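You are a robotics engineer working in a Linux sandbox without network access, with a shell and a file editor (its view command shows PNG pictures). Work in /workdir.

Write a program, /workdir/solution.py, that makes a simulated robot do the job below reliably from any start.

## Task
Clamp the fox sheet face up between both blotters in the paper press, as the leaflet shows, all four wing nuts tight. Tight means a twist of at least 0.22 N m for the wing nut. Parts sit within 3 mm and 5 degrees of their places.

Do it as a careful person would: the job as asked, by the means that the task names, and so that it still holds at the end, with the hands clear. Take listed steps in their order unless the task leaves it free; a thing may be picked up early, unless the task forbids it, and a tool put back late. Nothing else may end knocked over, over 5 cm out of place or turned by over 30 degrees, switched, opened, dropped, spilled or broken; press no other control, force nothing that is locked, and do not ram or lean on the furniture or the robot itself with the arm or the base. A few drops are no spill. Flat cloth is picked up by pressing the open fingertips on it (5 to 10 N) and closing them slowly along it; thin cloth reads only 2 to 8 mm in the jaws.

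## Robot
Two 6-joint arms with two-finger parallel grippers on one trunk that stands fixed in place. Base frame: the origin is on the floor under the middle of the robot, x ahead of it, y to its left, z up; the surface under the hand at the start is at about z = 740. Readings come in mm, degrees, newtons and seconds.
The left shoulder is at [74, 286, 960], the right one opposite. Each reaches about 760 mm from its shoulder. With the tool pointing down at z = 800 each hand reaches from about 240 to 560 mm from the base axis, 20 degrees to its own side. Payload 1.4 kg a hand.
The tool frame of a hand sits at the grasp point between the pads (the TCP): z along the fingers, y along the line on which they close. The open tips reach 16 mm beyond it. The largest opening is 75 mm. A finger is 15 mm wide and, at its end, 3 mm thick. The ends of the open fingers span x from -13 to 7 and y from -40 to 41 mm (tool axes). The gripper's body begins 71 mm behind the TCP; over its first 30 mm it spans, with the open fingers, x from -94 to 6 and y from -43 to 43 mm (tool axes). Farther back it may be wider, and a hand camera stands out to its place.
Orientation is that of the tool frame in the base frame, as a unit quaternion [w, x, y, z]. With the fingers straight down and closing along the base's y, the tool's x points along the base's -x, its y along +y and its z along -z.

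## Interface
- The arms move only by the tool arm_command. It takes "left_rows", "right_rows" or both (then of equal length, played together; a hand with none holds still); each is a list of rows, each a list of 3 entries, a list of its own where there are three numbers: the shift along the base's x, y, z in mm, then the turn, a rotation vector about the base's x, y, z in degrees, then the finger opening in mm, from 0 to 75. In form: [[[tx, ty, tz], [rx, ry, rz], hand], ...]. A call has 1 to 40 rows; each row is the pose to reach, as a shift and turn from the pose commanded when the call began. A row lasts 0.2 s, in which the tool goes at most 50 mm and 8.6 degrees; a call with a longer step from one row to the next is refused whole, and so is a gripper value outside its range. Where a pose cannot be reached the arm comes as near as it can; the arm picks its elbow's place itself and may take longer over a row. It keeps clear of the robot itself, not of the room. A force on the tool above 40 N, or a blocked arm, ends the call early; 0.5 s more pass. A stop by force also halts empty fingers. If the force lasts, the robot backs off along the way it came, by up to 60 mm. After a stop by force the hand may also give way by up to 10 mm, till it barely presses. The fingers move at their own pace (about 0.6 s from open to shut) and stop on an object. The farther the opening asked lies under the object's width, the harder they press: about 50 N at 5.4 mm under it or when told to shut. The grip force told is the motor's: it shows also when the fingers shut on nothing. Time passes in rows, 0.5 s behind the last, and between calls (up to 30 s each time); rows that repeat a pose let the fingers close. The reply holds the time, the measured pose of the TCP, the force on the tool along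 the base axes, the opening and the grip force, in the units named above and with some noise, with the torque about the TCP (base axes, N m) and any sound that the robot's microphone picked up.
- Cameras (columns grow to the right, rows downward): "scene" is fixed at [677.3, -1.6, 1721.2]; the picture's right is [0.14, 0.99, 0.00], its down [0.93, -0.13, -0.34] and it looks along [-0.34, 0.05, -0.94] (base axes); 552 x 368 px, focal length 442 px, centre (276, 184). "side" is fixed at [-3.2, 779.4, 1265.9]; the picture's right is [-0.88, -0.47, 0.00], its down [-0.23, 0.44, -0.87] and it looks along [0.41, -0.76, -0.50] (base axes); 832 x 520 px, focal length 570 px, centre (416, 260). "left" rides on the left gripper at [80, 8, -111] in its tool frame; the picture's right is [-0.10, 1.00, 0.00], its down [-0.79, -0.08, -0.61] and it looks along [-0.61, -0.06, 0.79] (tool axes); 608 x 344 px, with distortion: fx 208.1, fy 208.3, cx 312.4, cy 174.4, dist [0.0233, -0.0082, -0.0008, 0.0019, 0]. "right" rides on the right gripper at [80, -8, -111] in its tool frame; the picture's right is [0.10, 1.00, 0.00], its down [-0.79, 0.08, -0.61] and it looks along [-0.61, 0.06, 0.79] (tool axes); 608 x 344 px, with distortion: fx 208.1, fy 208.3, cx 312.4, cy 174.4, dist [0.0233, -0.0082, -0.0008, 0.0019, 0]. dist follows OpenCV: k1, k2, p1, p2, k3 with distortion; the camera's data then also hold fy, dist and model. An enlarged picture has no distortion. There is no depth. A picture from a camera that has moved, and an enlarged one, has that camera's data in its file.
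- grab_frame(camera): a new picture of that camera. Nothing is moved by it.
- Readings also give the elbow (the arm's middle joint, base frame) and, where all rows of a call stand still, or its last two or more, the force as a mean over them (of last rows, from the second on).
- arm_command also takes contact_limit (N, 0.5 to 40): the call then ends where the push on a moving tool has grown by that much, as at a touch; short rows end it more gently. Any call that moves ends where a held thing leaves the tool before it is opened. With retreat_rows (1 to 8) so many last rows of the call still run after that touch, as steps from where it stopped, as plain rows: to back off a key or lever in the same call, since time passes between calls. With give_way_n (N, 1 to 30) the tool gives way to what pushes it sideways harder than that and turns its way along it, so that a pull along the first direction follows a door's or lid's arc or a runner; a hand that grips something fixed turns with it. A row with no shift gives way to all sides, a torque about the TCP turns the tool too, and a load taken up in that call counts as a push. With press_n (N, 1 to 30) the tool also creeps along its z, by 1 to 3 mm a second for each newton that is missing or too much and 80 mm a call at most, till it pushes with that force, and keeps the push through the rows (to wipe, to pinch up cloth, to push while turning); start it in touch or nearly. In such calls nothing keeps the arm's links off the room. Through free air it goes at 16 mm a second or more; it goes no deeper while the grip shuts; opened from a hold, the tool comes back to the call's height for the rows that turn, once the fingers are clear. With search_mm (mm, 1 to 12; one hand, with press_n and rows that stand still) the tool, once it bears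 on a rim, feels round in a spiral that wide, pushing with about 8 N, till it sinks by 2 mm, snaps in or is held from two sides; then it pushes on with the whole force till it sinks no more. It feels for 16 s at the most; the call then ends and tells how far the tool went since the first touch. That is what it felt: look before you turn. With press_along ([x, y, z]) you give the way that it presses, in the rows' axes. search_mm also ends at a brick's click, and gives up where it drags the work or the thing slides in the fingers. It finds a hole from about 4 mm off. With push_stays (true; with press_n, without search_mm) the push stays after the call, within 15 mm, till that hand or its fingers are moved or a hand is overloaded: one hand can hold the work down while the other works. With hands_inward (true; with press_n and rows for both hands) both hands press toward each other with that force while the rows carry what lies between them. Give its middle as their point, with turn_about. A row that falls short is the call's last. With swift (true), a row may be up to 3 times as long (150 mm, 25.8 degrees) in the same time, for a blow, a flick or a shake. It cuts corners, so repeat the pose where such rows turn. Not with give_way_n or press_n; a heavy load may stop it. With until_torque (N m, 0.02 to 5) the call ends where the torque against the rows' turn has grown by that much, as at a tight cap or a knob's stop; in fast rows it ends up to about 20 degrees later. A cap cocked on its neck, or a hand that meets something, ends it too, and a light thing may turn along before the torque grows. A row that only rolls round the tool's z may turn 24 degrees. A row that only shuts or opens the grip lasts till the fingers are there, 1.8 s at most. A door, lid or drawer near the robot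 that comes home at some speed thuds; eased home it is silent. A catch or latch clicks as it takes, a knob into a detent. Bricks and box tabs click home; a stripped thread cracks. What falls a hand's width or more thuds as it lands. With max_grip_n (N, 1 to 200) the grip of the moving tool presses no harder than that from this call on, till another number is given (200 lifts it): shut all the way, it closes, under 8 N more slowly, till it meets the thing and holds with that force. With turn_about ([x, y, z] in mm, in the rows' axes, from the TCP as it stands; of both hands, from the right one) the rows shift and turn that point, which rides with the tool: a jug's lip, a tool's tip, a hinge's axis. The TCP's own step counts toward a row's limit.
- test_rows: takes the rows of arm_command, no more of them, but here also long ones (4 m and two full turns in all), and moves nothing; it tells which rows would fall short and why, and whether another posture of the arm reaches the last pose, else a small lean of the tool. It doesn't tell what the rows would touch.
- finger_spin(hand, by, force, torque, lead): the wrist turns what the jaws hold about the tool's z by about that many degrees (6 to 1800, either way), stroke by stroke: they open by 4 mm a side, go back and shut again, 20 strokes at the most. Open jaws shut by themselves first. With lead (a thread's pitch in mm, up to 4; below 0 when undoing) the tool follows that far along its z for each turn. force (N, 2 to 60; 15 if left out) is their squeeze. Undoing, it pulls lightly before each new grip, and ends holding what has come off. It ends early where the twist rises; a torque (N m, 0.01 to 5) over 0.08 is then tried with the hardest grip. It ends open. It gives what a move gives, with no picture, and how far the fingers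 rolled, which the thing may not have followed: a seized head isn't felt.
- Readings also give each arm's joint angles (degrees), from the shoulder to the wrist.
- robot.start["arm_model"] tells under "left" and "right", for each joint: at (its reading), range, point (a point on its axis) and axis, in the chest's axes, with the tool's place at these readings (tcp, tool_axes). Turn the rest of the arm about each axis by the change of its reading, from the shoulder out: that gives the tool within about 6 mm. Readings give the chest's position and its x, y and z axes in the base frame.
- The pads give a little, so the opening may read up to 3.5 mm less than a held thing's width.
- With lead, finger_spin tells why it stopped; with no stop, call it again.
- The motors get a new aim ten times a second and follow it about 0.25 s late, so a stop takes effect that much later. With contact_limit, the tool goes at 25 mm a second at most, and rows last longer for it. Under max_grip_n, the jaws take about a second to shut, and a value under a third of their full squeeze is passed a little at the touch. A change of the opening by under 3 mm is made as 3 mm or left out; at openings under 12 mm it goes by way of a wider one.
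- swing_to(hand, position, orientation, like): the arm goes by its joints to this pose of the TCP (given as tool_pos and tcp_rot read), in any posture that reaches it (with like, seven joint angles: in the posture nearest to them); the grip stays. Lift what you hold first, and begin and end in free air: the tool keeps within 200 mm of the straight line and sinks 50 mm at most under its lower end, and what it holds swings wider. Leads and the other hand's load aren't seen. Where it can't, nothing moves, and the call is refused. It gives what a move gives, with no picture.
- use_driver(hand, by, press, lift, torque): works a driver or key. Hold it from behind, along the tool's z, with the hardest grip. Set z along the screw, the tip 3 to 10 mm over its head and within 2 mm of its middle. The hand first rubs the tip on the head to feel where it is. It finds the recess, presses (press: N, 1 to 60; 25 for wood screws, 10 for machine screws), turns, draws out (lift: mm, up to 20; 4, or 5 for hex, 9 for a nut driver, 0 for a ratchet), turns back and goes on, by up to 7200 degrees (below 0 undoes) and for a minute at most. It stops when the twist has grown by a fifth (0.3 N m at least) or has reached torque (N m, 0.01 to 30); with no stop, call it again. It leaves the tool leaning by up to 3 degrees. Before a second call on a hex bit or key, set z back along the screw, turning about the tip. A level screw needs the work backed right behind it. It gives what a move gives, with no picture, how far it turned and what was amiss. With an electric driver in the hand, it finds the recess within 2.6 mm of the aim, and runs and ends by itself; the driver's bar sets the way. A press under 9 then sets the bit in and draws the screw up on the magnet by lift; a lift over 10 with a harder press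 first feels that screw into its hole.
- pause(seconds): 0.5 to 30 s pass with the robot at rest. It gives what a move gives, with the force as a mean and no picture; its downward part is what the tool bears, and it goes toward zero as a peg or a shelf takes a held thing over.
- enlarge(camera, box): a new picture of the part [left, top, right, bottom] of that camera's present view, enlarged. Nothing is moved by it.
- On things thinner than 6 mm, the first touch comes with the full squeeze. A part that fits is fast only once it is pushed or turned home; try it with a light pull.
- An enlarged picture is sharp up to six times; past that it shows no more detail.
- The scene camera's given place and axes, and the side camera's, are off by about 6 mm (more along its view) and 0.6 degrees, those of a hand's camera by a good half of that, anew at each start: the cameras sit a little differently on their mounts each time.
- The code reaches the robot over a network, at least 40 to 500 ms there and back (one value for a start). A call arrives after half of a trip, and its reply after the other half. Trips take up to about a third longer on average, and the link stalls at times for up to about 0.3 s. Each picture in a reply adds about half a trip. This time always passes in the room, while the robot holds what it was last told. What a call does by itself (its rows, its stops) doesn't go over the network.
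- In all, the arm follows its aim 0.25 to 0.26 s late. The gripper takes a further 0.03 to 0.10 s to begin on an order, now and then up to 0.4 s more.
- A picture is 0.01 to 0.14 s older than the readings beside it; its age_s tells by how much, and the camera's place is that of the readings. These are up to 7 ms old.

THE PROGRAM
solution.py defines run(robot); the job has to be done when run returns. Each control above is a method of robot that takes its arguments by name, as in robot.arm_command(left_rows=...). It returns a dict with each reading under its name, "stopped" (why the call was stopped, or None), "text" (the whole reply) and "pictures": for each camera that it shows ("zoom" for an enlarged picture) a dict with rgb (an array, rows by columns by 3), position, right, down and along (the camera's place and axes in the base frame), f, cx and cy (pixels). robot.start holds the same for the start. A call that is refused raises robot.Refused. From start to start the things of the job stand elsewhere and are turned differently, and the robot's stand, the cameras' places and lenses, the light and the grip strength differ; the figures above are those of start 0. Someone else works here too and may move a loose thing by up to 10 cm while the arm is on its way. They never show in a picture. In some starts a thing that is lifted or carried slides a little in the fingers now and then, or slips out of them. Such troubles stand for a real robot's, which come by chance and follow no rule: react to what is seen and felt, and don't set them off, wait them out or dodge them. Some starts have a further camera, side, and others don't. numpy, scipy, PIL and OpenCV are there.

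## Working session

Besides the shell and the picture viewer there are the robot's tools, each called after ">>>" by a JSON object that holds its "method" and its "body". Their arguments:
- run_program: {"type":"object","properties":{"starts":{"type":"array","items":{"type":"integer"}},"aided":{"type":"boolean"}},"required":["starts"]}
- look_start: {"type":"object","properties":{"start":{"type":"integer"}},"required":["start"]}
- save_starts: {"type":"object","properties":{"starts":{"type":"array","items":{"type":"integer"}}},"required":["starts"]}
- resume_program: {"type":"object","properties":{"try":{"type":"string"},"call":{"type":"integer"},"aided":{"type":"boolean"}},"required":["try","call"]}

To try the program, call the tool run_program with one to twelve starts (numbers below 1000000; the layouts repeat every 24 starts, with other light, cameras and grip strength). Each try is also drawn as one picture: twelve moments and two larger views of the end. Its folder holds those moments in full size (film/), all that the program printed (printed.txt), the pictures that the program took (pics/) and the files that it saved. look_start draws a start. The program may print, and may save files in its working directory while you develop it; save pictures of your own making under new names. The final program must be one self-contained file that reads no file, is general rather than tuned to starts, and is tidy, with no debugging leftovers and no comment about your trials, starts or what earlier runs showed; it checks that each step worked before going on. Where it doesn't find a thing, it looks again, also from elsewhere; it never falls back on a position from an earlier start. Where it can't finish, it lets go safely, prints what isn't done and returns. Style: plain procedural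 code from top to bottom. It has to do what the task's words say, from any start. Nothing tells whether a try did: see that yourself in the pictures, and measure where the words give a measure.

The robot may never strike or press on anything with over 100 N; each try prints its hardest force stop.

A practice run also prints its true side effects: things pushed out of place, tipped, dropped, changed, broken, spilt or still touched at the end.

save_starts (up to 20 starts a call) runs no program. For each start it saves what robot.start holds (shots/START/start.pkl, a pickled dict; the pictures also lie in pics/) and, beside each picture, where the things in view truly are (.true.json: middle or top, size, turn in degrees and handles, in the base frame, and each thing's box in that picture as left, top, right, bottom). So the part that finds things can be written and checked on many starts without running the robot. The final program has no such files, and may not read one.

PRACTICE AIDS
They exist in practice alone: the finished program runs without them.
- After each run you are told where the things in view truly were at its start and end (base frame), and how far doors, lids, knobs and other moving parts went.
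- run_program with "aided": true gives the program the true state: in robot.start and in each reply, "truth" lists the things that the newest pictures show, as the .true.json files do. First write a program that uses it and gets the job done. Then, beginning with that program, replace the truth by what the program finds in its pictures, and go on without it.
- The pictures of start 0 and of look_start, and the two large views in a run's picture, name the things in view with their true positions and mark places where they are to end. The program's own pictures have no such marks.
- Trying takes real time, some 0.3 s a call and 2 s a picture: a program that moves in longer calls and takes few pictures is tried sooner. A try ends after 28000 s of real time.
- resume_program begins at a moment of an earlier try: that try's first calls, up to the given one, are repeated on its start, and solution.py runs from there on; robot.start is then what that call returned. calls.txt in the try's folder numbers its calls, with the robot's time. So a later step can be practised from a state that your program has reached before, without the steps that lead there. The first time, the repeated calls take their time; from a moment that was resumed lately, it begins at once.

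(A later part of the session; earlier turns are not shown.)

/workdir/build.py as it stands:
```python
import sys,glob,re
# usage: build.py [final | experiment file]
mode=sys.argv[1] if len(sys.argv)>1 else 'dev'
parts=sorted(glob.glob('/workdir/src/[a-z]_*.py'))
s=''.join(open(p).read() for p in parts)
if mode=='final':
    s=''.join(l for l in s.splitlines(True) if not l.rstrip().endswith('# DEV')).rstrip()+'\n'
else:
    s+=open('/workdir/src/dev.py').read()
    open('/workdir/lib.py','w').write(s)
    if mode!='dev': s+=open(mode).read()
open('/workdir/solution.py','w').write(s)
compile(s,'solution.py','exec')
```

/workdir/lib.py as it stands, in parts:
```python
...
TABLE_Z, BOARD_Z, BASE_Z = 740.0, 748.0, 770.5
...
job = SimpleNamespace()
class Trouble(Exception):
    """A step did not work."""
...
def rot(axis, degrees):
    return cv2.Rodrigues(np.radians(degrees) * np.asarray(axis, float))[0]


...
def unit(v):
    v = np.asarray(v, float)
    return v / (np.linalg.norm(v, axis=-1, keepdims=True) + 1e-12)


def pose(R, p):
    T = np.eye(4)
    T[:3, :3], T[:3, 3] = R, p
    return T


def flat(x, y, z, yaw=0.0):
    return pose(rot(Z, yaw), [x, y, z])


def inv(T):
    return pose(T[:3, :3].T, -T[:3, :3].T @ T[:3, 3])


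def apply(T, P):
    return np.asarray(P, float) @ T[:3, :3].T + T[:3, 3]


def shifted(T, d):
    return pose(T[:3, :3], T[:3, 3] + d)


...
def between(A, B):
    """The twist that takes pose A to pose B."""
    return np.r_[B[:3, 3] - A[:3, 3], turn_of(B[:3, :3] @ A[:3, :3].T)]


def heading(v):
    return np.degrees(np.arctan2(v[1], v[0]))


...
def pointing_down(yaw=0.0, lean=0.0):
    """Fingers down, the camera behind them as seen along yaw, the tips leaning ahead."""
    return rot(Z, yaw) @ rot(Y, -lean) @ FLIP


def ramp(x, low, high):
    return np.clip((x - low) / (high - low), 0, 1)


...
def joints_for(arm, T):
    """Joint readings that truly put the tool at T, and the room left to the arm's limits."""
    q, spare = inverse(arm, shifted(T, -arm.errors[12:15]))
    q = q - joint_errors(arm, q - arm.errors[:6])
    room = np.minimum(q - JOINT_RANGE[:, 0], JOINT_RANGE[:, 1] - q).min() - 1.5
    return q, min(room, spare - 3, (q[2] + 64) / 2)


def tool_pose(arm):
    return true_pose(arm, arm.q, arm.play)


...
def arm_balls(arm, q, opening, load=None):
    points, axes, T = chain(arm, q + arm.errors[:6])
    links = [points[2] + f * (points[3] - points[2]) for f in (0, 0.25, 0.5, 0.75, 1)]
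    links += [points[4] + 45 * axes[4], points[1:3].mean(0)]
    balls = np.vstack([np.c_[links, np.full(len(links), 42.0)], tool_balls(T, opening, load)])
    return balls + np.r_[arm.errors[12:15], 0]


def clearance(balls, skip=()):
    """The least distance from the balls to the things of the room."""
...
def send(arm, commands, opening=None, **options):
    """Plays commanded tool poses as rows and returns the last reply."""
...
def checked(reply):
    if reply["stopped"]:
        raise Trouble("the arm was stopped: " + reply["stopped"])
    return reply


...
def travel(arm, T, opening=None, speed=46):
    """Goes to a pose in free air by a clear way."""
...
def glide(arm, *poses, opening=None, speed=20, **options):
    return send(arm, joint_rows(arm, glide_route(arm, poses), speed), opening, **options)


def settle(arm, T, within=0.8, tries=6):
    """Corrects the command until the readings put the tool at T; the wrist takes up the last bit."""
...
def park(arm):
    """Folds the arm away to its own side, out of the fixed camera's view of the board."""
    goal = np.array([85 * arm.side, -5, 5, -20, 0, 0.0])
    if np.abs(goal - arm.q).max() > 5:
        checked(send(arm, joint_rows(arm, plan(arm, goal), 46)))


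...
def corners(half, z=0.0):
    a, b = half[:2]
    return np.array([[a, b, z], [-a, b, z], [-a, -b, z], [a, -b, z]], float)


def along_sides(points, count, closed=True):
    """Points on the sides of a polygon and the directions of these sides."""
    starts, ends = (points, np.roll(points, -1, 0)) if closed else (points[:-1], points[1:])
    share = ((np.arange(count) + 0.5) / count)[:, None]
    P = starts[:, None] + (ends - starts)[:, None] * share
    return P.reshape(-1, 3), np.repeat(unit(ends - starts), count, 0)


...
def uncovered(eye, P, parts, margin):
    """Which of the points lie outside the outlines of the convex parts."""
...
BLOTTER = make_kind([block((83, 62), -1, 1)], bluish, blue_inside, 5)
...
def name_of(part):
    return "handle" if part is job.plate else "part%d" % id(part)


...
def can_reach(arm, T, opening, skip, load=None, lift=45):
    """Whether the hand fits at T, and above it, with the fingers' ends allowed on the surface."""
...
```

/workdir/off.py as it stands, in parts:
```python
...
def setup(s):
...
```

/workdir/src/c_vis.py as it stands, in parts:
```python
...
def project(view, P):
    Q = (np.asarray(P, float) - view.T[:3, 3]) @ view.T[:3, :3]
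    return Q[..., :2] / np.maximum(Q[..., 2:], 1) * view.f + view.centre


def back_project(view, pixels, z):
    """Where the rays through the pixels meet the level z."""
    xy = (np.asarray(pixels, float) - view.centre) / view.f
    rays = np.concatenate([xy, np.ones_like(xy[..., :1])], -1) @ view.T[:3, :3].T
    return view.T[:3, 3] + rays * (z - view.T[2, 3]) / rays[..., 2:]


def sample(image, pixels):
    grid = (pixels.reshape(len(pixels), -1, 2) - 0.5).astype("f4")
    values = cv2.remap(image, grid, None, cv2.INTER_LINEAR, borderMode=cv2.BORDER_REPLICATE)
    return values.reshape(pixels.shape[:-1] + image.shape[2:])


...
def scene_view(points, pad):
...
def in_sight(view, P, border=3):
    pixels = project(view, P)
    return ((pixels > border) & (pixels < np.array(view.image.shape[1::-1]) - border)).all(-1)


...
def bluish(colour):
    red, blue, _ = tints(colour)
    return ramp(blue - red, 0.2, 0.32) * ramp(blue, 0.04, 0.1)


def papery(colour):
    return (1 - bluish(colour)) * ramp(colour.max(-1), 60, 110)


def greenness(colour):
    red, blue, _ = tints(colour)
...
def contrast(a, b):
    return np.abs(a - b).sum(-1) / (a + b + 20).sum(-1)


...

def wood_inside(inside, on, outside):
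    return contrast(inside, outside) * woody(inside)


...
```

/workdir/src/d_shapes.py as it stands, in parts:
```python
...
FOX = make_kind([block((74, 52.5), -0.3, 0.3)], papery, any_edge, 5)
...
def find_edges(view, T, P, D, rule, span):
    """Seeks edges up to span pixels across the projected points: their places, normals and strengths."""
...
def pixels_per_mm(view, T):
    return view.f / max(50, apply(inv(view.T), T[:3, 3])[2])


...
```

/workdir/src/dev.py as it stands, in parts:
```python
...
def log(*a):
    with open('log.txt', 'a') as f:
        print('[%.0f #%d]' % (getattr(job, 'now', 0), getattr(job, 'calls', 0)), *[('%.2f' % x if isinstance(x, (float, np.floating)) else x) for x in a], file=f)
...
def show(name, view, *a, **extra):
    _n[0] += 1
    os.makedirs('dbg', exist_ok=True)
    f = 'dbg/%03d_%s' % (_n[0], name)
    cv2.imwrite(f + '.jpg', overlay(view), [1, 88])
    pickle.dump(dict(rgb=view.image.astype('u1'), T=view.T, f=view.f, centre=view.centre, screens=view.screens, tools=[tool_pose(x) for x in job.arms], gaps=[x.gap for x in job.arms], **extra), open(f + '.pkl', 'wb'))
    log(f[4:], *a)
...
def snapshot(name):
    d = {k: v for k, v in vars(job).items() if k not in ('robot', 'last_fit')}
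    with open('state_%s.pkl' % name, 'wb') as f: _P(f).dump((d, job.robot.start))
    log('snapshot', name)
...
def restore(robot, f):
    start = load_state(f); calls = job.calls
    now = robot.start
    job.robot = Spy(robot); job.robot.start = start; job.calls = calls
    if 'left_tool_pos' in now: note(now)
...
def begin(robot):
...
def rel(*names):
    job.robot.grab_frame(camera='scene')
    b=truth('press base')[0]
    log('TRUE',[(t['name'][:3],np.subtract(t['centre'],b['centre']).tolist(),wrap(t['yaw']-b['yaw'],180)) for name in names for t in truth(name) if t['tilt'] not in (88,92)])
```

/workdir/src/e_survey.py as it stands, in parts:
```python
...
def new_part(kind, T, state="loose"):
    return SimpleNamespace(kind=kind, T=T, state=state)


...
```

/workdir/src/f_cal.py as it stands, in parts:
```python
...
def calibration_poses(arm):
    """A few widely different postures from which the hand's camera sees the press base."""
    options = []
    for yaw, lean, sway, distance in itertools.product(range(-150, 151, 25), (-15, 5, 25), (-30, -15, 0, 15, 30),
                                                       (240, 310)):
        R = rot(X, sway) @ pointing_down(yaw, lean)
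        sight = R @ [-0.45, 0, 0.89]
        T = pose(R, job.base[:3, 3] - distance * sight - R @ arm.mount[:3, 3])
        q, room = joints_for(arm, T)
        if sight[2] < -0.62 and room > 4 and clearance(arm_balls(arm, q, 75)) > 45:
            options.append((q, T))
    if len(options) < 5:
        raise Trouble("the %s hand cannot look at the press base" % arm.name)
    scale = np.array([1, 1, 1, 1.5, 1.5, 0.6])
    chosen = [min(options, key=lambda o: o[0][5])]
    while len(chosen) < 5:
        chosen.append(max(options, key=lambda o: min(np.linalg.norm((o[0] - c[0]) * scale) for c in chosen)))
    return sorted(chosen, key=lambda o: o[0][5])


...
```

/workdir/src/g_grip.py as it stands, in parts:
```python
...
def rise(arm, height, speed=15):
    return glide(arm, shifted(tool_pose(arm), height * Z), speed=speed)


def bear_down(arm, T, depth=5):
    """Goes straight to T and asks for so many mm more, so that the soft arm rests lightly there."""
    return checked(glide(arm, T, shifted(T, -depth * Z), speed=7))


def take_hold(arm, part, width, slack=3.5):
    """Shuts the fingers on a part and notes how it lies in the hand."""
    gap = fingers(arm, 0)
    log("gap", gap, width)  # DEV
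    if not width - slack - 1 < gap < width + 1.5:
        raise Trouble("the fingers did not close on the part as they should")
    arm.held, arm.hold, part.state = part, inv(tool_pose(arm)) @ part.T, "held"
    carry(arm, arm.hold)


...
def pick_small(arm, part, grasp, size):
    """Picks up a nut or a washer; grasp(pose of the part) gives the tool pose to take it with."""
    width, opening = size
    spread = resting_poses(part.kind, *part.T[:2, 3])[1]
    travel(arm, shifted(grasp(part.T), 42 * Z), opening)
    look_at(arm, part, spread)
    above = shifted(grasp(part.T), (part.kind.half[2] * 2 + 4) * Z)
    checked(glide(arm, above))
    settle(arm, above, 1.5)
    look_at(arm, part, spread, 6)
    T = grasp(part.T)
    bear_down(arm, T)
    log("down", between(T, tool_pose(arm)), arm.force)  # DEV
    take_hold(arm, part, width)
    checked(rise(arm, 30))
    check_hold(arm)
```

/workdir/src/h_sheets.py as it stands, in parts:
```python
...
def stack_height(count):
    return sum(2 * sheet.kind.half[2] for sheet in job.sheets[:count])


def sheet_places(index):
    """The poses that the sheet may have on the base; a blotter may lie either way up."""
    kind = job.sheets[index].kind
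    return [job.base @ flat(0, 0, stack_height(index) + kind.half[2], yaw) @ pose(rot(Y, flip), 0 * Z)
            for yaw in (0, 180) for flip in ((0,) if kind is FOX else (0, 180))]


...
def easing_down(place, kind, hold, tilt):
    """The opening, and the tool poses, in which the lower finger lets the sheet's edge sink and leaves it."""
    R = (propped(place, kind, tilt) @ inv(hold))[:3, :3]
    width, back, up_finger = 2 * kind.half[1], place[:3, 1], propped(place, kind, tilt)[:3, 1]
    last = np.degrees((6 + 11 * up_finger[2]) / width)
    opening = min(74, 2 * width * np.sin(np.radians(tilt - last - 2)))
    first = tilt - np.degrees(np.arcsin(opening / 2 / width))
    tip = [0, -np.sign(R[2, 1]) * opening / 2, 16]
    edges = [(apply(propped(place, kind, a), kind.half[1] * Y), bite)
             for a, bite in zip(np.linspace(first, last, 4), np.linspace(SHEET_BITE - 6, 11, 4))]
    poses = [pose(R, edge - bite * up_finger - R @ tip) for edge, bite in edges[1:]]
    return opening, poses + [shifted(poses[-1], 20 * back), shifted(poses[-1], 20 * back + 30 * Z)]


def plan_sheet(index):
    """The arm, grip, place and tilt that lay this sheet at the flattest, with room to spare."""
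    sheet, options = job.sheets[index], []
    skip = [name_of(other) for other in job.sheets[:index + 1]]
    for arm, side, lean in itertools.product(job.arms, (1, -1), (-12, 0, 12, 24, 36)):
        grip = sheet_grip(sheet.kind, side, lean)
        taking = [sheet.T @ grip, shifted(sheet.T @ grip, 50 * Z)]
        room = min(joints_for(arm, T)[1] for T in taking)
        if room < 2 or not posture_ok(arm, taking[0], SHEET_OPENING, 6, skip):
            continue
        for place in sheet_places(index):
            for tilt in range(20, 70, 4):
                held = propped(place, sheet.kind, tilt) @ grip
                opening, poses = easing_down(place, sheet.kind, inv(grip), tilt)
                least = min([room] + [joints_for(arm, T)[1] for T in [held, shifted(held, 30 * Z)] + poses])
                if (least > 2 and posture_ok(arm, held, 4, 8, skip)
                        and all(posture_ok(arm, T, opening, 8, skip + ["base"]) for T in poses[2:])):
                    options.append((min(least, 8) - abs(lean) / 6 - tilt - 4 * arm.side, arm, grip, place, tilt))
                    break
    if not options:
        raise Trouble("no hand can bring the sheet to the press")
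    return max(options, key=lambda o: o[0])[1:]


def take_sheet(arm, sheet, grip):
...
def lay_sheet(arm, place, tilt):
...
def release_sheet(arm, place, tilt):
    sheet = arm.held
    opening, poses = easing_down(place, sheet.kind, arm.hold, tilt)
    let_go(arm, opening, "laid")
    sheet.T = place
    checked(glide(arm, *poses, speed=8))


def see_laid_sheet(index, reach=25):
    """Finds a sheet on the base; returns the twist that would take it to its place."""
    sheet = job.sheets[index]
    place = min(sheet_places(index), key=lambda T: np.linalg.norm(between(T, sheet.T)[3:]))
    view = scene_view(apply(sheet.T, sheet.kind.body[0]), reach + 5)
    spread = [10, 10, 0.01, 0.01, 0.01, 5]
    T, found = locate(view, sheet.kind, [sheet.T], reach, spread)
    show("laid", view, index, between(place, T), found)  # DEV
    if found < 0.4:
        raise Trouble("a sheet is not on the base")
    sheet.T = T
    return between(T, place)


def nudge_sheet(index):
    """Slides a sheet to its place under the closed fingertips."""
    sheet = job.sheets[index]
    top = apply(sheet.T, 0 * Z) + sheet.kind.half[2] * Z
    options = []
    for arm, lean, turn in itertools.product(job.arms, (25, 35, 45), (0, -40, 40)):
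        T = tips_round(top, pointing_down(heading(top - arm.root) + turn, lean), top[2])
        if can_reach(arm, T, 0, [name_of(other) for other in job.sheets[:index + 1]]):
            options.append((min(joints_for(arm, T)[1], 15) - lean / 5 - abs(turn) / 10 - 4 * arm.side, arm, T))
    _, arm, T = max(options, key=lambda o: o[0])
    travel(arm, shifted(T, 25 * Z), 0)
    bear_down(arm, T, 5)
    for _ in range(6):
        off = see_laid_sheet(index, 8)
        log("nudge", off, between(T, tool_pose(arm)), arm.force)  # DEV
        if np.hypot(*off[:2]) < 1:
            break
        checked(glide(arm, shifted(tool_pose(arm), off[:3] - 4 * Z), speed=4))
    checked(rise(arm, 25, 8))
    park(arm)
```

View /workdir/pics/m.png

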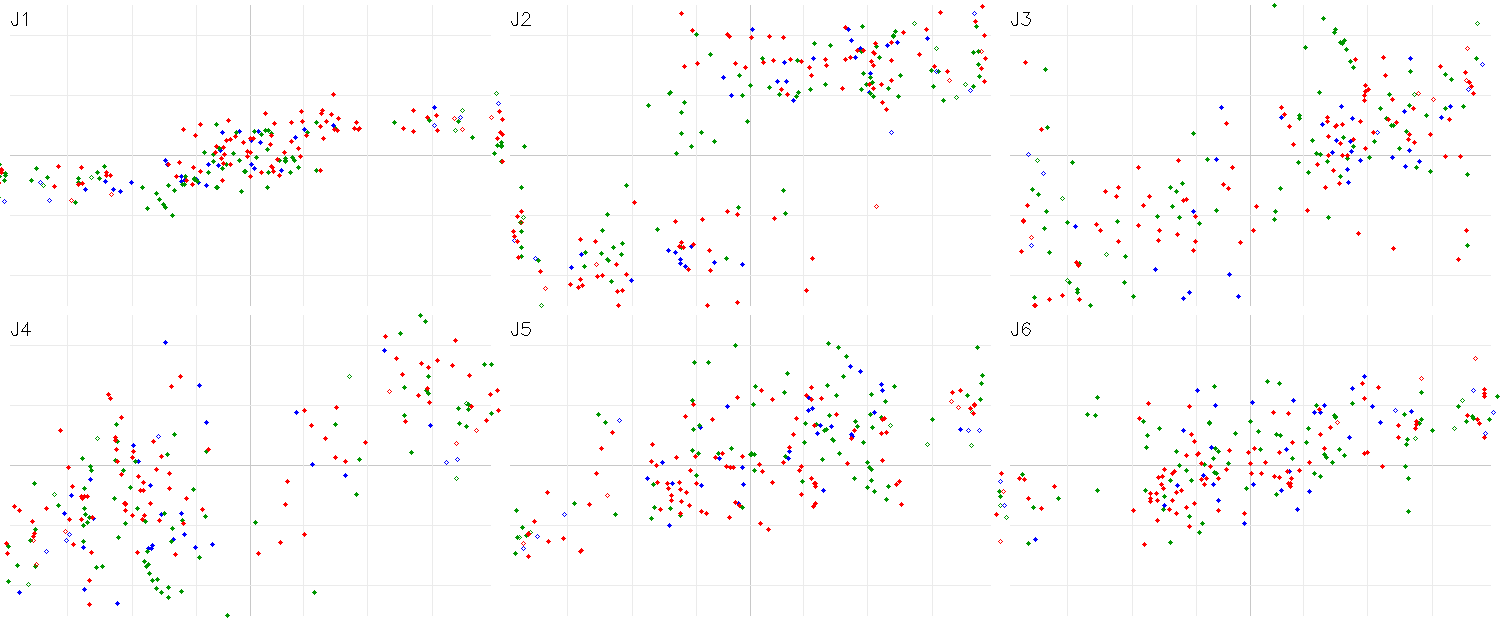

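```bash
cd /workdir && grep snapshot runs/019_start9/log.txt runs/019_start11/log.txt | cut -c1-60; python3 - <<'E'
p='/workdir/src/g_grip.py';s=open(p).read()
a=s.index('def bear_down');b=s.index('def take_hold')
s=s[:a]+'''def push(arm, shift, speed=4):
    """Shifts the commanded pose, whatever the tool meets: the soft arm then presses or drags."""
    count = int(np.linalg.norm(shift) / speed) + 1
    return checked(send(arm, [shifted(arm.command, shift * (i + 1) / count) for i in range(count)]))


def bear_down(arm, T, depth=4):
    """Goes straight to T and on downward until the soft arm rests lightly on what is there."""
    checked(glide(arm, T, shifted(T, -depth * Z), speed=7))
    for _ in range(4):
        before = tool_pose(arm)[2, 3]
        if before > T[2, 3] - depth + 3.5 and arm.force[2] > 2.5:
            return
        push(arm, -3 * Z)
        log("bear", tool_pose(arm)[2, 3] - T[2, 3], arm.force)  # DEV
        if before - tool_pose(arm)[2, 3] < 0.6:
            return


'''+s[b:]
open(p,'w').write(s)
p='/workdir/src/h_sheets.py';s=open(p).read()
a=s.index('def see_laid_sheet');b=s.index('def nudge_sheet')
s=s[:a]+'''def sheet_offset(index, reach):
    """How far a laid sheet is from its place, in the base's axes: shift in x and y, and turn.

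    Blue on blue shows no edge, so the upper blotter is told by where it juts over the lower one.
    """
    sheet = job.sheets[index]
    level = job.base @ flat(0, 0, stack_height(index + 1) - sheet.kind.half[2])
    view = scene_view(apply(level, corners(sheet.kind.half)), 35)
    P, D = along_sides(corners(sheet.kind.half), 30)
    normals = np.cross(D, Z)
    levers = np.c_[normals[:, :2], np.radians(np.cross(P, normals)[:, 2])]
    beneath = levers @ job.sheets[0].offset if index == 2 else np.full(len(P), -99.0)
    steps = np.arange(-32, 32.1, 0.25)
    spots = apply(level, P[:, None] + steps[:, None] * normals[:, None])
    profile = cv2.blur(sample(view.image, project(view, spots)), (3, 1))
    inside = sheet.kind.likeness(profile) if sheet.kind is BLOTTER else 1 - bluish(profile)
    edge = np.maximum(inside[:, :-6] - inside[:, 6:], 0) * in_sight(view, spots[:, 3:-3])
    edge *= uncovered(view.T[:3, 3], spots[:, 3:-3].reshape(-1, 3), view.screens, 1.5).reshape(edge.shape)
    edge = cv2.GaussianBlur(edge.astype("f4"), (13, 1), 2)
    best = sheet.offset
    for step, count in ((1, reach), (0.25, 5)):
        shifts = np.arange(-count, count + 1) * step
        trials = best + np.array(list(itertools.product(shifts, shifts, np.arange(-6, 7) * step * 0.6)))
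        cells = np.clip((np.maximum(trials @ levers.T, beneath) - steps[3]) * 4, 0, len(steps) - 7).round()
        score = edge[np.arange(len(P)), cells.astype(int)].mean(1)
        best = trials[np.argmax(score - 0.002 * np.linalg.norm(trials - job.sheets[0].offset, axis=1))]
    job.last_fit = view, project(view, apply(level, P + (levers @ best)[:, None] * normals)), np.ones(len(P)), np.ones(len(P))  # DEV
    show("laid", view, index, best, score.max())  # DEV
    if score.max() < 0.2:
        raise Trouble("a sheet is not on the base")
    sheet.offset, sheet.T = best, level @ flat(*best[:2], 0, best[2])
    return best


'''+s[b:]
a=s.index("    bear_down(arm, T, 5)")
s=s[:a]+'''    bear_down(arm, T)
    for _ in range(10):
        off = job.base[:3, :2] @ sheet_offset(index, 8)[:2]
        log("nudge", between(T, tool_pose(arm)), arm.force)  # DEV
        if np.linalg.norm(off) < 1:
            break
        push(arm, -off * np.clip(np.linalg.norm(off), 2, 5) / np.linalg.norm(off))
    checked(rise(arm, 25, 8))


'''
open(p,'w').write(s)
p='/workdir/src/e_survey.py';s=open(p).read()
s=s.replace("return SimpleNamespace(kind=kind, T=T, state=state)","return SimpleNamespace(kind=kind, T=T, state=state, offset=np.zeros(3))")
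open(p,'w').write(s)
p='/workdir/src/h_sheets.py';s=open(p).read()
s=s.replace("last = np.degrees((6 + 11 * up_finger[2]) / width)","last = np.degrees((10 + 11 * up_finger[2]) / width)").replace("range(20, 70, 4)","range(24, 70, 4)")
open(p,'w').write(s)
E
cat > exp6.py <<'E'
def run(robot):
    import glob
    s=9 if robot.start['right_joint angles'][0]!=999 and any(abs(t['centre'][0]-508)<3 for t in robot.start.get('truth',[]) if t['name']=='press base') else 11
    restore(robot,'/workdir/runs/019_start%d/state_laid0.pkl'%s);L,R=job.arms
    for sh in job.sheets: sh.offset=np.zeros(3)
    for i in range(3):
        if i:
            arm,grip,place,tilt=plan_sheet(i);log('PLAN',arm.name,tilt,grip[:3,2])
            take_sheet(arm,job.sheets[i],grip)
            lay_sheet(arm,place,tilt);snapshot('touch%d'%i)
            release_sheet(arm,place,tilt)
            park(arm)
        off=sheet_offset(i,20);rel('blotter','fox sheet');snapshot('laid%d'%i)
        if np.hypot(*off[:2])>1.5:
            nudge_sheet(i);park(R);sheet_offset(i,8);rel('blotter','fox sheet')
    snapshot('sheets')
E
python3 build.py exp6.py
```

```text
runs/019_start9/log.txt:[66 #50] snapshot cal
runs/019_start9/log.txt:[92 #72] snapshot touch0
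runs/019_start9/log.txt:[102 #77] snapshot laid0
runs/019_start9/log.txt:[147 #112] snapshot touch1
runs/019_start9/log.txt:[157 #117] snapshot laid1
runs/019_start9/log.txt:[208 #156] snapshot touch2
runs/019_start9/log.txt:[218 #161] snapshot laid2
runs/019_start9/log.txt:[243 #179] snapshot sheets
runs/019_start11/log.txt:[83 #49] snapshot cal
runs/019_start11/log.txt:[111 #67] snapshot touch0
runs/019_start11/log.txt:[122 #72] snapshot laid0
runs/019_start11/log.txt:[178 #109] snapshot touch1
runs/019_start11/log.txt:[188 #114] snapshot laid1
runs/019_start11/log.txt:[241 #149] snapshot touch2
runs/019_start11/log.txt:[250 #154] snapshot laid2
runs/019_start11/log.txt:[270 #163] snapshot sheets
```

>>> {"method": "resume_program", "body": {"try": "019_start9", "call": 77, "aided": true}}

```text
start 9: the program ran to its end; ended at 254 s after 131 calls; force stops 0; side effects: none; picture: runs/020_start9/film.png
truly, at the start (base frame, mm): press base middle [508.0, 100.0, 776.0], turned -90.0 degrees; blotter middle [533.0, -158.0, 815.0], turned 90.0 degrees; fox sheet middle [533.0, -111.0, 805.0], turned -90.0 degrees; blotter middle [533.0, -208.0, 815.0], turned 90.0 degrees; press plate middle [523.0, 355.0, 767.0], turned -90.0 degrees; spacer washer middle [341.0, 387.0, 752.0], turned 169.0 degrees; spacer washer middle [358.0, 223.0, 752.0], turned 139.0 degrees; spacer washer middle [415.0, 476.0, 752.0], turned 172.0 degrees; spacer washer middle [322.0, 489.0, 749.0], turned 23.0 degrees; wing nut middle [376.0, -60.0, 758.0], turned 160.0 degrees; wing nut middle [376.0, -122.0, 758.0], turned 175.0 degrees; wing nut middle [376.0, -184.0, 758.0], turned -170.0 degrees; wing nut middle [376.0, -246.0, 758.0], turned -155.0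 degrees; press drawing board middle [488.0, 100.0, 744.0], turned -90.0 degrees; sheet holder middle [533.0, -160.0, 762.0], turned -90.0 degrees
truly, at the end (base frame, mm): press base middle [508.0, 100.0, 776.0], turned -90.0 degrees; blotter middle [511.0, 102.0, 771.0], turned -89.0 degrees; fox sheet middle [510.0, 100.0, 772.0], turned -89.0 degrees; blotter middle [512.0, 98.0, 774.0], turned -89.0 degrees; press plate middle [523.0, 355.0, 767.0], turned -90.0 degrees; spacer washer middle [341.0, 387.0, 752.0], turned 169.0 degrees; spacer washer middle [358.0, 223.0, 752.0], turned 139.0 degrees; spacer washer middle [415.0, 476.0, 752.0], turned 172.0 degrees; spacer washer middle [322.0, 489.0, 749.0], turned 24.0 degrees; wing nut middle [376.0, -60.0, 758.0], turned 160.0 degrees; wing nut middle [376.0, -122.0, 758.0], turned 175.0 degrees; wing nut middle [376.0, -184.0, 758.0], turned -170.0 degrees; wing nut middle [376.0, -246.0, 758.0], turned -155.0 degrees
```

```bash
cd /workdir && d=$(ls -d runs/* | tail -1); echo $d; grep -v 'snapshot\|_held\|gap' $d/log.txt; tail -3 $d/printed.txt
```

```text
runs/020_start9
[102 #78] 001_laid 0 [2.75 0.5  0.9 ] 0.50
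[102 #79] TRUE [('blo', [3.0, 1.0, -5.0], 1.0)]
[112 #82] bear -0.84 [ 1.4 -1.   0.8]
[112 #83] bear -0.66 [0.4 0.3 1.6]
[112 #84] 002_laid 0 [2.25 0.25 0.6 ] 0.44
[112 #84] nudge [ 3.68  3.94 -0.66  1.17 -1.02  0.15] [0.4 0.3 1.6]
[113 #86] 003_laid 0 [2.25 0.25 0.6 ] 0.44
[113 #86] nudge [ 3.51  4.98 -0.39  1.56 -1.42  0.19] [ 0.  -0.5  1.7]
[114 #88] 004_laid 0 [2.25 0.25 0.6 ] 0.44
[114 #88] nudge [ 4.39  6.09 -0.33  1.98 -1.91  0.26] [0.5 1.2 2.2]
[116 #90] 005_laid 0 [2.25 0.25 0.6 ] 0.44
[116 #90] nudge [ 4.75  6.97 -0.82  2.46 -2.44  0.27] [0.9 0.8 2.4]
[116 #92] 006_laid 0 [2.25 0.25 0.6 ] 0.44
[116 #92] nudge [ 2.25  6.7  -0.39  2.37 -2.31  0.35] [1.3 1.4 3. ]
[118 #94] 007_laid 0 [2.25 0.25 0.6 ] 0.44
[118 #94] nudge [-0.04  6.74 -0.42  2.58 -2.52  0.39] [2.2 0.9 1.7]
[119 #96] 008_laid 0 [2.25 0.25 0.6 ] 0.44
[119 #96] nudge [-2.62  6.37 -0.5   2.47 -2.34  0.53] [0.3 1.4 1.7]
[120 #98] 009_laid 0 [2.25 0.25 0.6 ] 0.43
[120 #98] nudge [-4.95  6.68 -0.23  2.48 -2.34  0.53] [1.1 1.4 2.6]
[121 #100] 010_laid 0 [2.25 0.25 0.6 ] 0.43
[121 #100] nudge [-7.19  5.66 -0.32  2.49 -2.34  0.53] [0.4 0.6 2.7]
[122 #102] 011_laid 0 [2.25 0.25 0.6 ] 0.43
[122 #102] nudge [-9.81  6.07  0.05  2.51 -2.34  0.53] [0.9 0.6 2.7]
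[131 #106] 012_laid 0 [2.75 0.5  0.9 ] 0.49
[131 #107] TRUE [('blo', [3.0, 1.0, -5.0], 1.0)]
[131 #107] PLAN right 24 [-0.41 -0.91  0.  ]
[136 #109] 013_sheet [-0.62 -2.28  0.09 -0.3  -0.09  0.19] 0.52
[157 #128] touch [ 0.41  0.75  0.84  0.05 -0.03  0.02] [-0.7 -0.9  1. ]
[167 #132] 018_laid 1 [ 1.25 -1.    0.6 ] 0.76
[167 #133] TRUE [('blo', [3.0, 2.0, -5.0], 1.0), ('fox', [1.0, -1.0, -4.0], 1.0)]
[176 #136] bear -0.09 [ 0.1 -0.1  1. ]
[176 #137] 019_laid 1 [ 1.75 -0.25  0.6 ] 0.55
[176 #137] nudge [ 1.67  2.25 -0.09  0.75 -0.52  0.07] [ 0.1 -0.1  1. ]
[177 #139] 020_laid 1 [ 1.75 -0.25  0.75] 0.55
[177 #139] nudge [ 1.4   2.61  0.    0.81 -0.5   0.19] [-0.4  0.5  1.9]
[178 #141] 021_laid 1 [ 1.75 -0.25  0.6 ] 0.55
[178 #141] nudge [ 1.5   3.85  0.25  1.1  -0.94  0.24] [1.3 0.5 1.3]
[179 #143] 022_laid 1 [ 1.75 -0.25  0.6 ] 0.55
[179 #143] nudge [ 1.31  4.78 -0.32  1.45 -1.24  0.34] [ 0.8 -0.1  1.8]
[180 #145] 023_laid 1 [ 1.75 -0.25  0.6 ] 0.55
[180 #145] nudge [ 0.31  7.25 -0.07  1.73 -1.63  0.35] [1.6 1.  2.2]
[182 #147] 024_laid 1 [ 1.75 -0.25  0.6 ] 0.55
[182 #147] nudge [-0.49  8.5  -0.12  2.03 -1.95  0.31] [1.1 1.  2. ]
[183 #149] 025_laid 1 [ 1.75 -0.25  0.6 ] 0.55
[183 #149] nudge [-2.2   8.6   0.33  2.04 -1.95  0.31] [2.2 1.8 1.5]
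[184 #151] 026_laid 1 [ 1.75 -0.25  0.6 ] 0.55
[184 #151] nudge [-4.44  8.39  0.12  2.05 -1.95  0.31] [0.8 0.6 2.6]
[185 #153] 027_laid 1 [ 1.75 -0.25  0.6 ] 0.55
[185 #153] nudge [-5.76  9.31 -0.15  2.07 -1.95  0.31] [1.  1.5 2.1]
[186 #155] 028_laid 1 [ 1.75 -0.25  0.6 ] 0.55
[186 #155] nudge [-7.68  9.52  0.21  2.08 -1.95  0.31] [0.7 1.1 2.6]
[195 #159] 029_laid 1 [ 1.5  -0.5   0.75] 0.77
[195 #160] TRUE [('blo', [3.0, 2.0, -5.0], 1.0), ('fox', [2.0, 0.0, -4.0], 1.0)]
[195 #160] PLAN right 24 [-0.41 -0.91  0.  ]
[200 #162] 030_sheet [-2.02 -1.71 -0.35 -0.15  0.07 -0.06] 0.91
[216 #176] touch [ 1.29  0.38  1.    0.32 -0.58  0.19] [-1.  -0.7 -0.9]
[226 #180] 035_laid 2 [ 2.75 -2.25  0.9 ] 0.67
[226 #181] TRUE [('blo', [3.0, 2.0, -5.0], 1.0), ('blo', [3.0, -3.0, -2.0], 1.0), ('fox', [2.0, 0.0, -4.0], 1.0)]
[235 #184] bear -0.35 [-1.1 -1.1  0.4]
[235 #185] 036_laid 2 [ 3.   -1.75  1.2 ] 0.48
[235 #185] nudge [ 1.87  2.56 -0.35  0.52 -0.65  0.52] [-1.1 -1.1  0.4]
[236 #187] 037_laid 2 [ 3.   -1.75  1.2 ] 0.47
[236 #187] nudge [ 1.61  3.43 -0.17  0.7  -0.81  0.29] [-0.1  1.3  1.2]
[237 #189] 038_laid 2 [ 3.   -1.75  1.2 ] 0.48
[237 #189] nudge [-0.17  7.34 -0.27  1.05 -1.07  0.36] [1.1 0.3 1.6]
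[238 #191] 039_laid 2 [ 3.   -1.75  1.2 ] 0.48
[238 #191] nudge [-1.58 10.21 -0.1   1.4  -1.48  0.31] [1.6 1.4 2.7]
[239 #193] 040_laid 2 [ 3.   -1.75  1.2 ] 0.49
[239 #193] nudge [-3.58 12.89 -0.25  1.6  -1.8   0.19] [0.  0.  2.2]
[240 #195] 041_laid 2 [ 3.   -1.75  1.2 ] 0.49
[240 #195] nudge [-5.54 15.7   0.03  1.87 -1.97  0.37] [1.3 2.  2.2]
[241 #197] 042_laid 2 [ 3.   -1.75  1.2 ] 0.50
[241 #197] nudge [-8.77 17.54  0.1   1.89 -1.97  0.37] [ 0.8 -0.1  2.6]
[242 #199] 043_laid 2 [ 3.   -1.75  1.2 ] 0.50
[242 #199] nudge [-11.53  19.45   0.1    2.    -2.04   0.26] [0.8 1.2 3.8]
[243 #201] 044_laid 2 [ 3.   -1.75  1.2 ] 0.51
[243 #201] nudge [-14.23  21.62   0.1    1.98  -1.94   0.28] [1.  1.6 1.6]
[244 #203] 045_laid 2 [ 3.   -1.75  1.2 ] 0.51
[244 #203] nudge [-17.97  23.14   0.2    2.11  -1.9    0.32] [1.2 1.7 1.5]
[254 #207] 046_laid 2 [ 3.   -1.75  1.2 ] 0.64
[254 #208] TRUE [('blo', [3.0, 2.0, -5.0], 1.0), ('blo', [4.0, -2.0, -2.0], 1.0), ('fox', [2.0, 0.0, -4.0], 1.0)]
```

```bash
cd /workdir && python3 - <<'E'
p='/workdir/src/h_sheets.py';s=open(p).read()
a=s.index('def sheet_offset')
s=s[:a]+'''def sheet_offset(index, reach):
    """How far a laid sheet is from its place, in the base's axes: shift in x and y, and turn.

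    Blue on blue shows no edge, so the upper blotter is told by where it juts over the lower one.
    """
    sheet = job.sheets[index]
    level = job.base @ flat(0, 0, stack_height(index + 1) - sheet.kind.half[2])
    view = scene_view(apply(level, corners(sheet.kind.half)), 35)
    P, D = along_sides(corners(sheet.kind.half), 30)
    shown = in_sight(view, apply(level, P)) & uncovered(view.T[:3, 3], apply(level, P), view.screens, 4)
    rule, span = blue_outside if sheet.kind is FOX else blue_inside, reach * pixels_per_mm(view, level)
    spots, _, strength = find_edges(view, level @ flat(*sheet.offset[:2], 0, sheet.offset[2]), P, D, rule, span)
    normals = np.cross(D, Z)
    jut = ((apply(inv(level), back_project(view, spots, level[2, 3])) - P) * normals).sum(1)
    levers = np.c_[normals[:, :2], np.radians(np.cross(P, normals)[:, 2])]
    beneath = job.sheets[0].offset * (index == 2)
    least = levers @ beneath if index == 2 else -99
    best = sheet.offset
    for step, count in ((1, reach), (0.15, 8)):
        shifts = np.arange(-count, count + 1) * step
        trials = best + np.array(list(itertools.product(shifts, shifts, np.arange(-8, 9) * step * 0.6)))
        misses = (np.maximum(trials @ levers.T, least) - jut) / (0.6 + step)
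        score = np.exp(-misses ** 2 / 2) @ (strength * shown) / max(shown.sum(), 40)
        best = trials[np.argmax(score - 0.002 * np.linalg.norm(trials - beneath, axis=1))]
    job.last_fit = view, spots, strength * shown, strength * shown * (np.abs(np.maximum(levers @ best, least) - jut) < 1)  # DEV
    show("laid", view, index, best, score.max())  # DEV
    if score.max() < 0.3:
        raise Trouble("a sheet is not on the base")
    sheet.offset, sheet.T = best, level @ flat(*best[:2], 0, best[2])
    return best


def pushing_pose(index, edge, direction):
    """The arm and the tool pose that stand the closed fingertips just outside this point of a sheet's edge."""
    floor = BASE_Z + stack_height(index == 1)
    room = 2.0 if index == 1 else 3.5
    ends = np.array([[x, y, 17] for x in np.linspace(-5.5, 6, 12) for y in (-3, 0, 3)])
    tips = np.vstack([ends * [1 + 0.16 * up * (ends[:, 0] < 0), 1 + 0.06 * up, 1][1] - up * Z for up in range(8)])
    options = []
    for arm, lean, turn in itertools.product(job.arms, (0, 12, 24, 36, 48), range(0, 360, 90)):
        R = rot(np.cross(unit((edge - arm.root) * [1, 1, 0]), Z), lean) @ pointing_down(heading(direction) + turn)
        points = np.vstack([ends, ends * [1, 1.4, 0.6]]) @ R.T
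        points = np.linspace(*np.split(points, 2), 8).reshape(-1, 3)
        low = points[:, 2].min()
        front = (points[points[:, 2] < low + BASE_Z + stack_height(index + 1) - floor + 0.3] @ direction).max()
        middle = points[points[:, 2] < low + 0.5].mean(0)
        T = pose(R, edge - middle + (middle @ direction - front - room) * direction)
        T[2, 3] = floor - low
        if can_reach(arm, T, 0, [name_of(sheet) for sheet in job.sheets[:index + 1]]):
            rating = min(joints_for(arm, T)[1], 10) - lean / 4 - (front - middle @ direction) - abs(R[2, 1]) * 6
            options.append((rating, arm, T))
    if not options:
        raise Trouble("no hand can reach the edge of a sheet")
    return max(options, key=lambda o: o[0])[1:]


def nudge_sheet(index, axis):
    """Pushes a sheet by its edge along an axis of the base until it is in line with its place."""
    sheet = job.sheets[index]
    sign = np.sign(sheet.offset[axis])
    direction = -sign * job.base[:3, axis]
    arm, T = pushing_pose(index, sheet.T[:3, 3] - sheet.kind.half[axis] * direction, direction)
    log("nudge with", arm.name, T[:3, 2], T[:3, 0], direction)  # DEV
    travel(arm, shifted(T, 20 * Z), 0)
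    checked(glide(arm, shifted(T, 6 * Z), speed=7))
    settle(arm, shifted(T, 6 * Z), 0.8)
    bear_down(arm, T, 2)
    for _ in range(14):
        left = sign * sheet_offset(index, 6)[axis]
        gone = between(T, tool_pose(arm))[:3] @ direction
        log("nudge", gone, between(T, tool_pose(arm)), arm.force)  # DEV
        if left < 0.8:
            break
        push(arm, direction * np.clip(0.7 * left + max(0, 2 - gone), 1.2, 4))
    away = shifted(tool_pose(arm), -3 * direction)
    checked(glide(arm, away, shifted(away, 30 * Z - 3 * direction), speed=8))
    park(arm)


def true_up(index):
    """Measures a laid sheet and pushes it to its place where that is needed."""
    for _ in range(4):
        offset = sheet_offset(index, 20)
        if np.hypot(*offset[:2]) < 1.7:
            break
        nudge_sheet(index, int(np.argmax(np.abs(offset[:2]))))
        rel("blotter", "fox sheet")  # DEV


'''
s=s.replace("""    tips = np.vstack([ends * [1 + 0.16 * up * (ends[:, 0] < 0), 1 + 0.06 * up, 1][1] - up * Z for up in range(8)])
""","")
open(p,'w').write(s)
p='/workdir/src/c_vis.py';s=open(p).read()
s=s.replace('''def papery(colour):
    return (1 - bluish(colour)) * ramp(colour.max(-1), 60, 110)


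''','')
s=s.replace('''def wood_inside(''','''def blue_outside(inside, on, outside):
    return contrast(inside, outside) * bluish(outside) * (1 - bluish(inside))


def wood_inside(''')
open(p,'w').write(s)
p='/workdir/src/d_shapes.py';s=open(p).read()
s=s.replace("papery","None")
open(p,'w').write(s)
p='/workdir/src/f_cal.py';s=open(p).read()
a=s.index("    for yaw, lean, sway, distance in");b=s.index("    if len(options) < 5")
s=s[:a]+'''    for distance in (240, 310, 380, 450):
        for yaw, lean, sway in itertools.product(range(-150, 151, 25), (-15, 5, 25), (-30, -15, 0, 15, 30)):
            R = rot(X, sway) @ pointing_down(yaw, lean)
            sight = R @ [-0.45, 0, 0.89]
            T = pose(R, job.base[:3, 3] - distance * sight - R @ arm.mount[:3, 3])
            q, room = joints_for(arm, T)
            if sight[2] < -0.58 and room > 4 and clearance(arm_balls(arm, q, 75)) > 45:
                options.append((q, T))
        if distance > 300 and len(options) > 20:
            break
'''+s[b:]
open(p,'w').write(s)
E
python3 build.py; cat > t3.py <<'E'
from off import *
for s in (0,3,5,8,10,12,21):
    setup(s)
    for a in job.arms:
        print(s,a.name,[ (q.round().astype(int)[3:].tolist(),int(np.linalg.norm((T@a.mount)[:3,3]-job.base[:3,3]))) for q,T in calibration_poses(a)])
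    out=[]
    for i in range(3):
        job.sheets[i].T=sheet_places(i)[0];sh=job.sheets[i]
        for ax,sg in itertools.product((0,1),(1,-1)):
            d=sg*job.base[:3,ax]
            try: arm,T=pushing_pose(i,sh.T[:3,3]-sh.kind.half[ax]*d,d);out.append('%s%d'%(arm.name[0],np.degrees(np.arccos(-T[2,2]-1e-9))+.5))
            except Trouble: out.append('NONE')
    print('   ',out)
E
python3 t3.py
```

```text
0 left [([-28, 14, -111], 239), ([-55, -10, -23], 309), ([-26, 24, 71], 309), ([-11, -15, 97], 239), ([-40, -44, 110], 309)]
0 right [([-23, 22, -103], 309), ([-61, -7, -44], 309), ([-43, 25, -29], 309), ([-29, -19, -20], 309), ([-39, -3, 109], 239)]
    ['l0', 'l24', 'l24', 'l0', 'l0', 'l24', 'l24', 'l0', 'l0', 'l24', 'r12', 'l0']
3 left [([-40, -16, -111], 239), ([-14, 8, -54], 239), ([-60, -13, 44], 309), ([-11, 25, 83], 309), ([-26, -45, 94], 239)]
3 right [([-32, -8, -83], 448), ([-25, 22, -38], 378), ([-34, 4, 9], 309), ([-34, 5, 11], 448), ([-14, 19, 47], 448)]
    ['l0', 'l24', 'l12', 'l0', 'l0', 'l24', 'l12', 'l0', 'l0', 'l24', 'l12', 'l0']
5 left [([-18, -1, -111], 309), ([-19, -14, 8], 309), ([-63, -9, 16], 309), ([-15, 25, 81], 309), ([-22, -45, 91], 239)]
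5 right [([-29, -8, -84], 448), ([-22, 21, -39], 378), ([-28, -11, -24], 378), ([-33, 4, 9], 448), ([-11, 18, 45], 448)]
    ['l0', 'l24', 'l12', 'l0', 'l0', 'l24', 'l12', 'l0', 'l0', 'l24', 'l12', 'l0']
8 left [([-34, -1, -111], 239), ([-18, -32, -33], 309), ([-58, -16, 37], 309), ([-21, 24, 78], 309), ([-15, -44, 86], 239)]
8 right [([-28, -14, -60], 448), ([-17, 20, -42], 448), ([-19, -13, -30], 448), ([-28, 24, -13], 448), ([-29, 3, 5], 378)]
    ['l0', 'l24', 'l0', 'l0', 'l0', 'l24', 'l0', 'l0', 'l0', 'l24', 'l0', 'l0']
10 left [([-34, -1, -111], 239), ([-18, -32, -33], 309), ([-58, -16, 37], 309), ([-22, 24, 78], 309), ([-15, -44, 86], 239)]
10 right [([-28, -15, -60], 448), ([-17, 20, -42], 448), ([-20, -13, -30], 448), ([-28, 24, -13], 448), ([-30, 3, 5], 378)]
    ['l0', 'l24', 'l0', 'l0', 'l0', 'l24', 'l0', 'l0', 'l0', 'l24', 'l0', 'l0']
12 left [([-27, -5, -112], 239), ([-58, 10, 22], 309), ([-8, -38, 30], 239), ([-8, 23, 111], 309), ([-49, -43, 112], 239)]
12 right [([-39, -12, -91], 378), ([-44, 19, -24], 239), ([-42, -1, -3], 378), ([-13, 11, 3], 378), ([-33, 7, 102], 378)]
    ['l0', 'l0', 'l0', 'l0', 'l0', 'l0', 'l0', 'l0', 'l0', 'l0', 'l0', 'l0']
21 left [([-28, -14, -105], 309), ([-35, -30, -6], 239), ([-62, -1, 31], 309), ([-23, 23, 65], 309), ([-41, -44, 110], 239)]
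21 right [([-21, -2, -91], 309), ([-32, 27, -5], 239), ([-18, -6, 14], 309), ([-46, 8, 17], 309), ([-23, -2, 111], 239)]
    ['l0', 'l24', 'l24', 'l0', 'l0', 'l36', 'l24', 'l0', 'l0', 'l24', 'l24', 'l0']
```

```bash
cd /workdir && cat > exp5.py <<'E'
def run(robot):
    begin(robot);L,R=job.arms
    for i in range(3):
        arm,grip,place,tilt=plan_sheet(i);log('PLAN',arm.name,tilt,grip[:3,2])
        park(job.arms[arm is L])
        take_sheet(arm,job.sheets[i],grip)
        lay_sheet(arm,place,tilt);snapshot('touch%d'%i)
        release_sheet(arm,place,tilt)
        park(arm)
        rel('blotter','fox sheet');snapshot('laid%d'%i)
        true_up(i)
    snapshot('sheets')
E
cat > lg.sh <<'E'
#!/bin/bash
# lg.sh RUN [from-pattern] [exclude-pattern]
for d in /workdir/runs/$1*; do echo "== $d"; sed -n "/${2:-.}/,\$p" $d/log.txt | grep -v "${3:-snapshot}" | cut -c1-${4:-200}; grep -A30 Traceback $d/printed.txt | tail -4; done
E
chmod +x lg.sh; python3 build.py exp5.py
```

```text
(no output)
```

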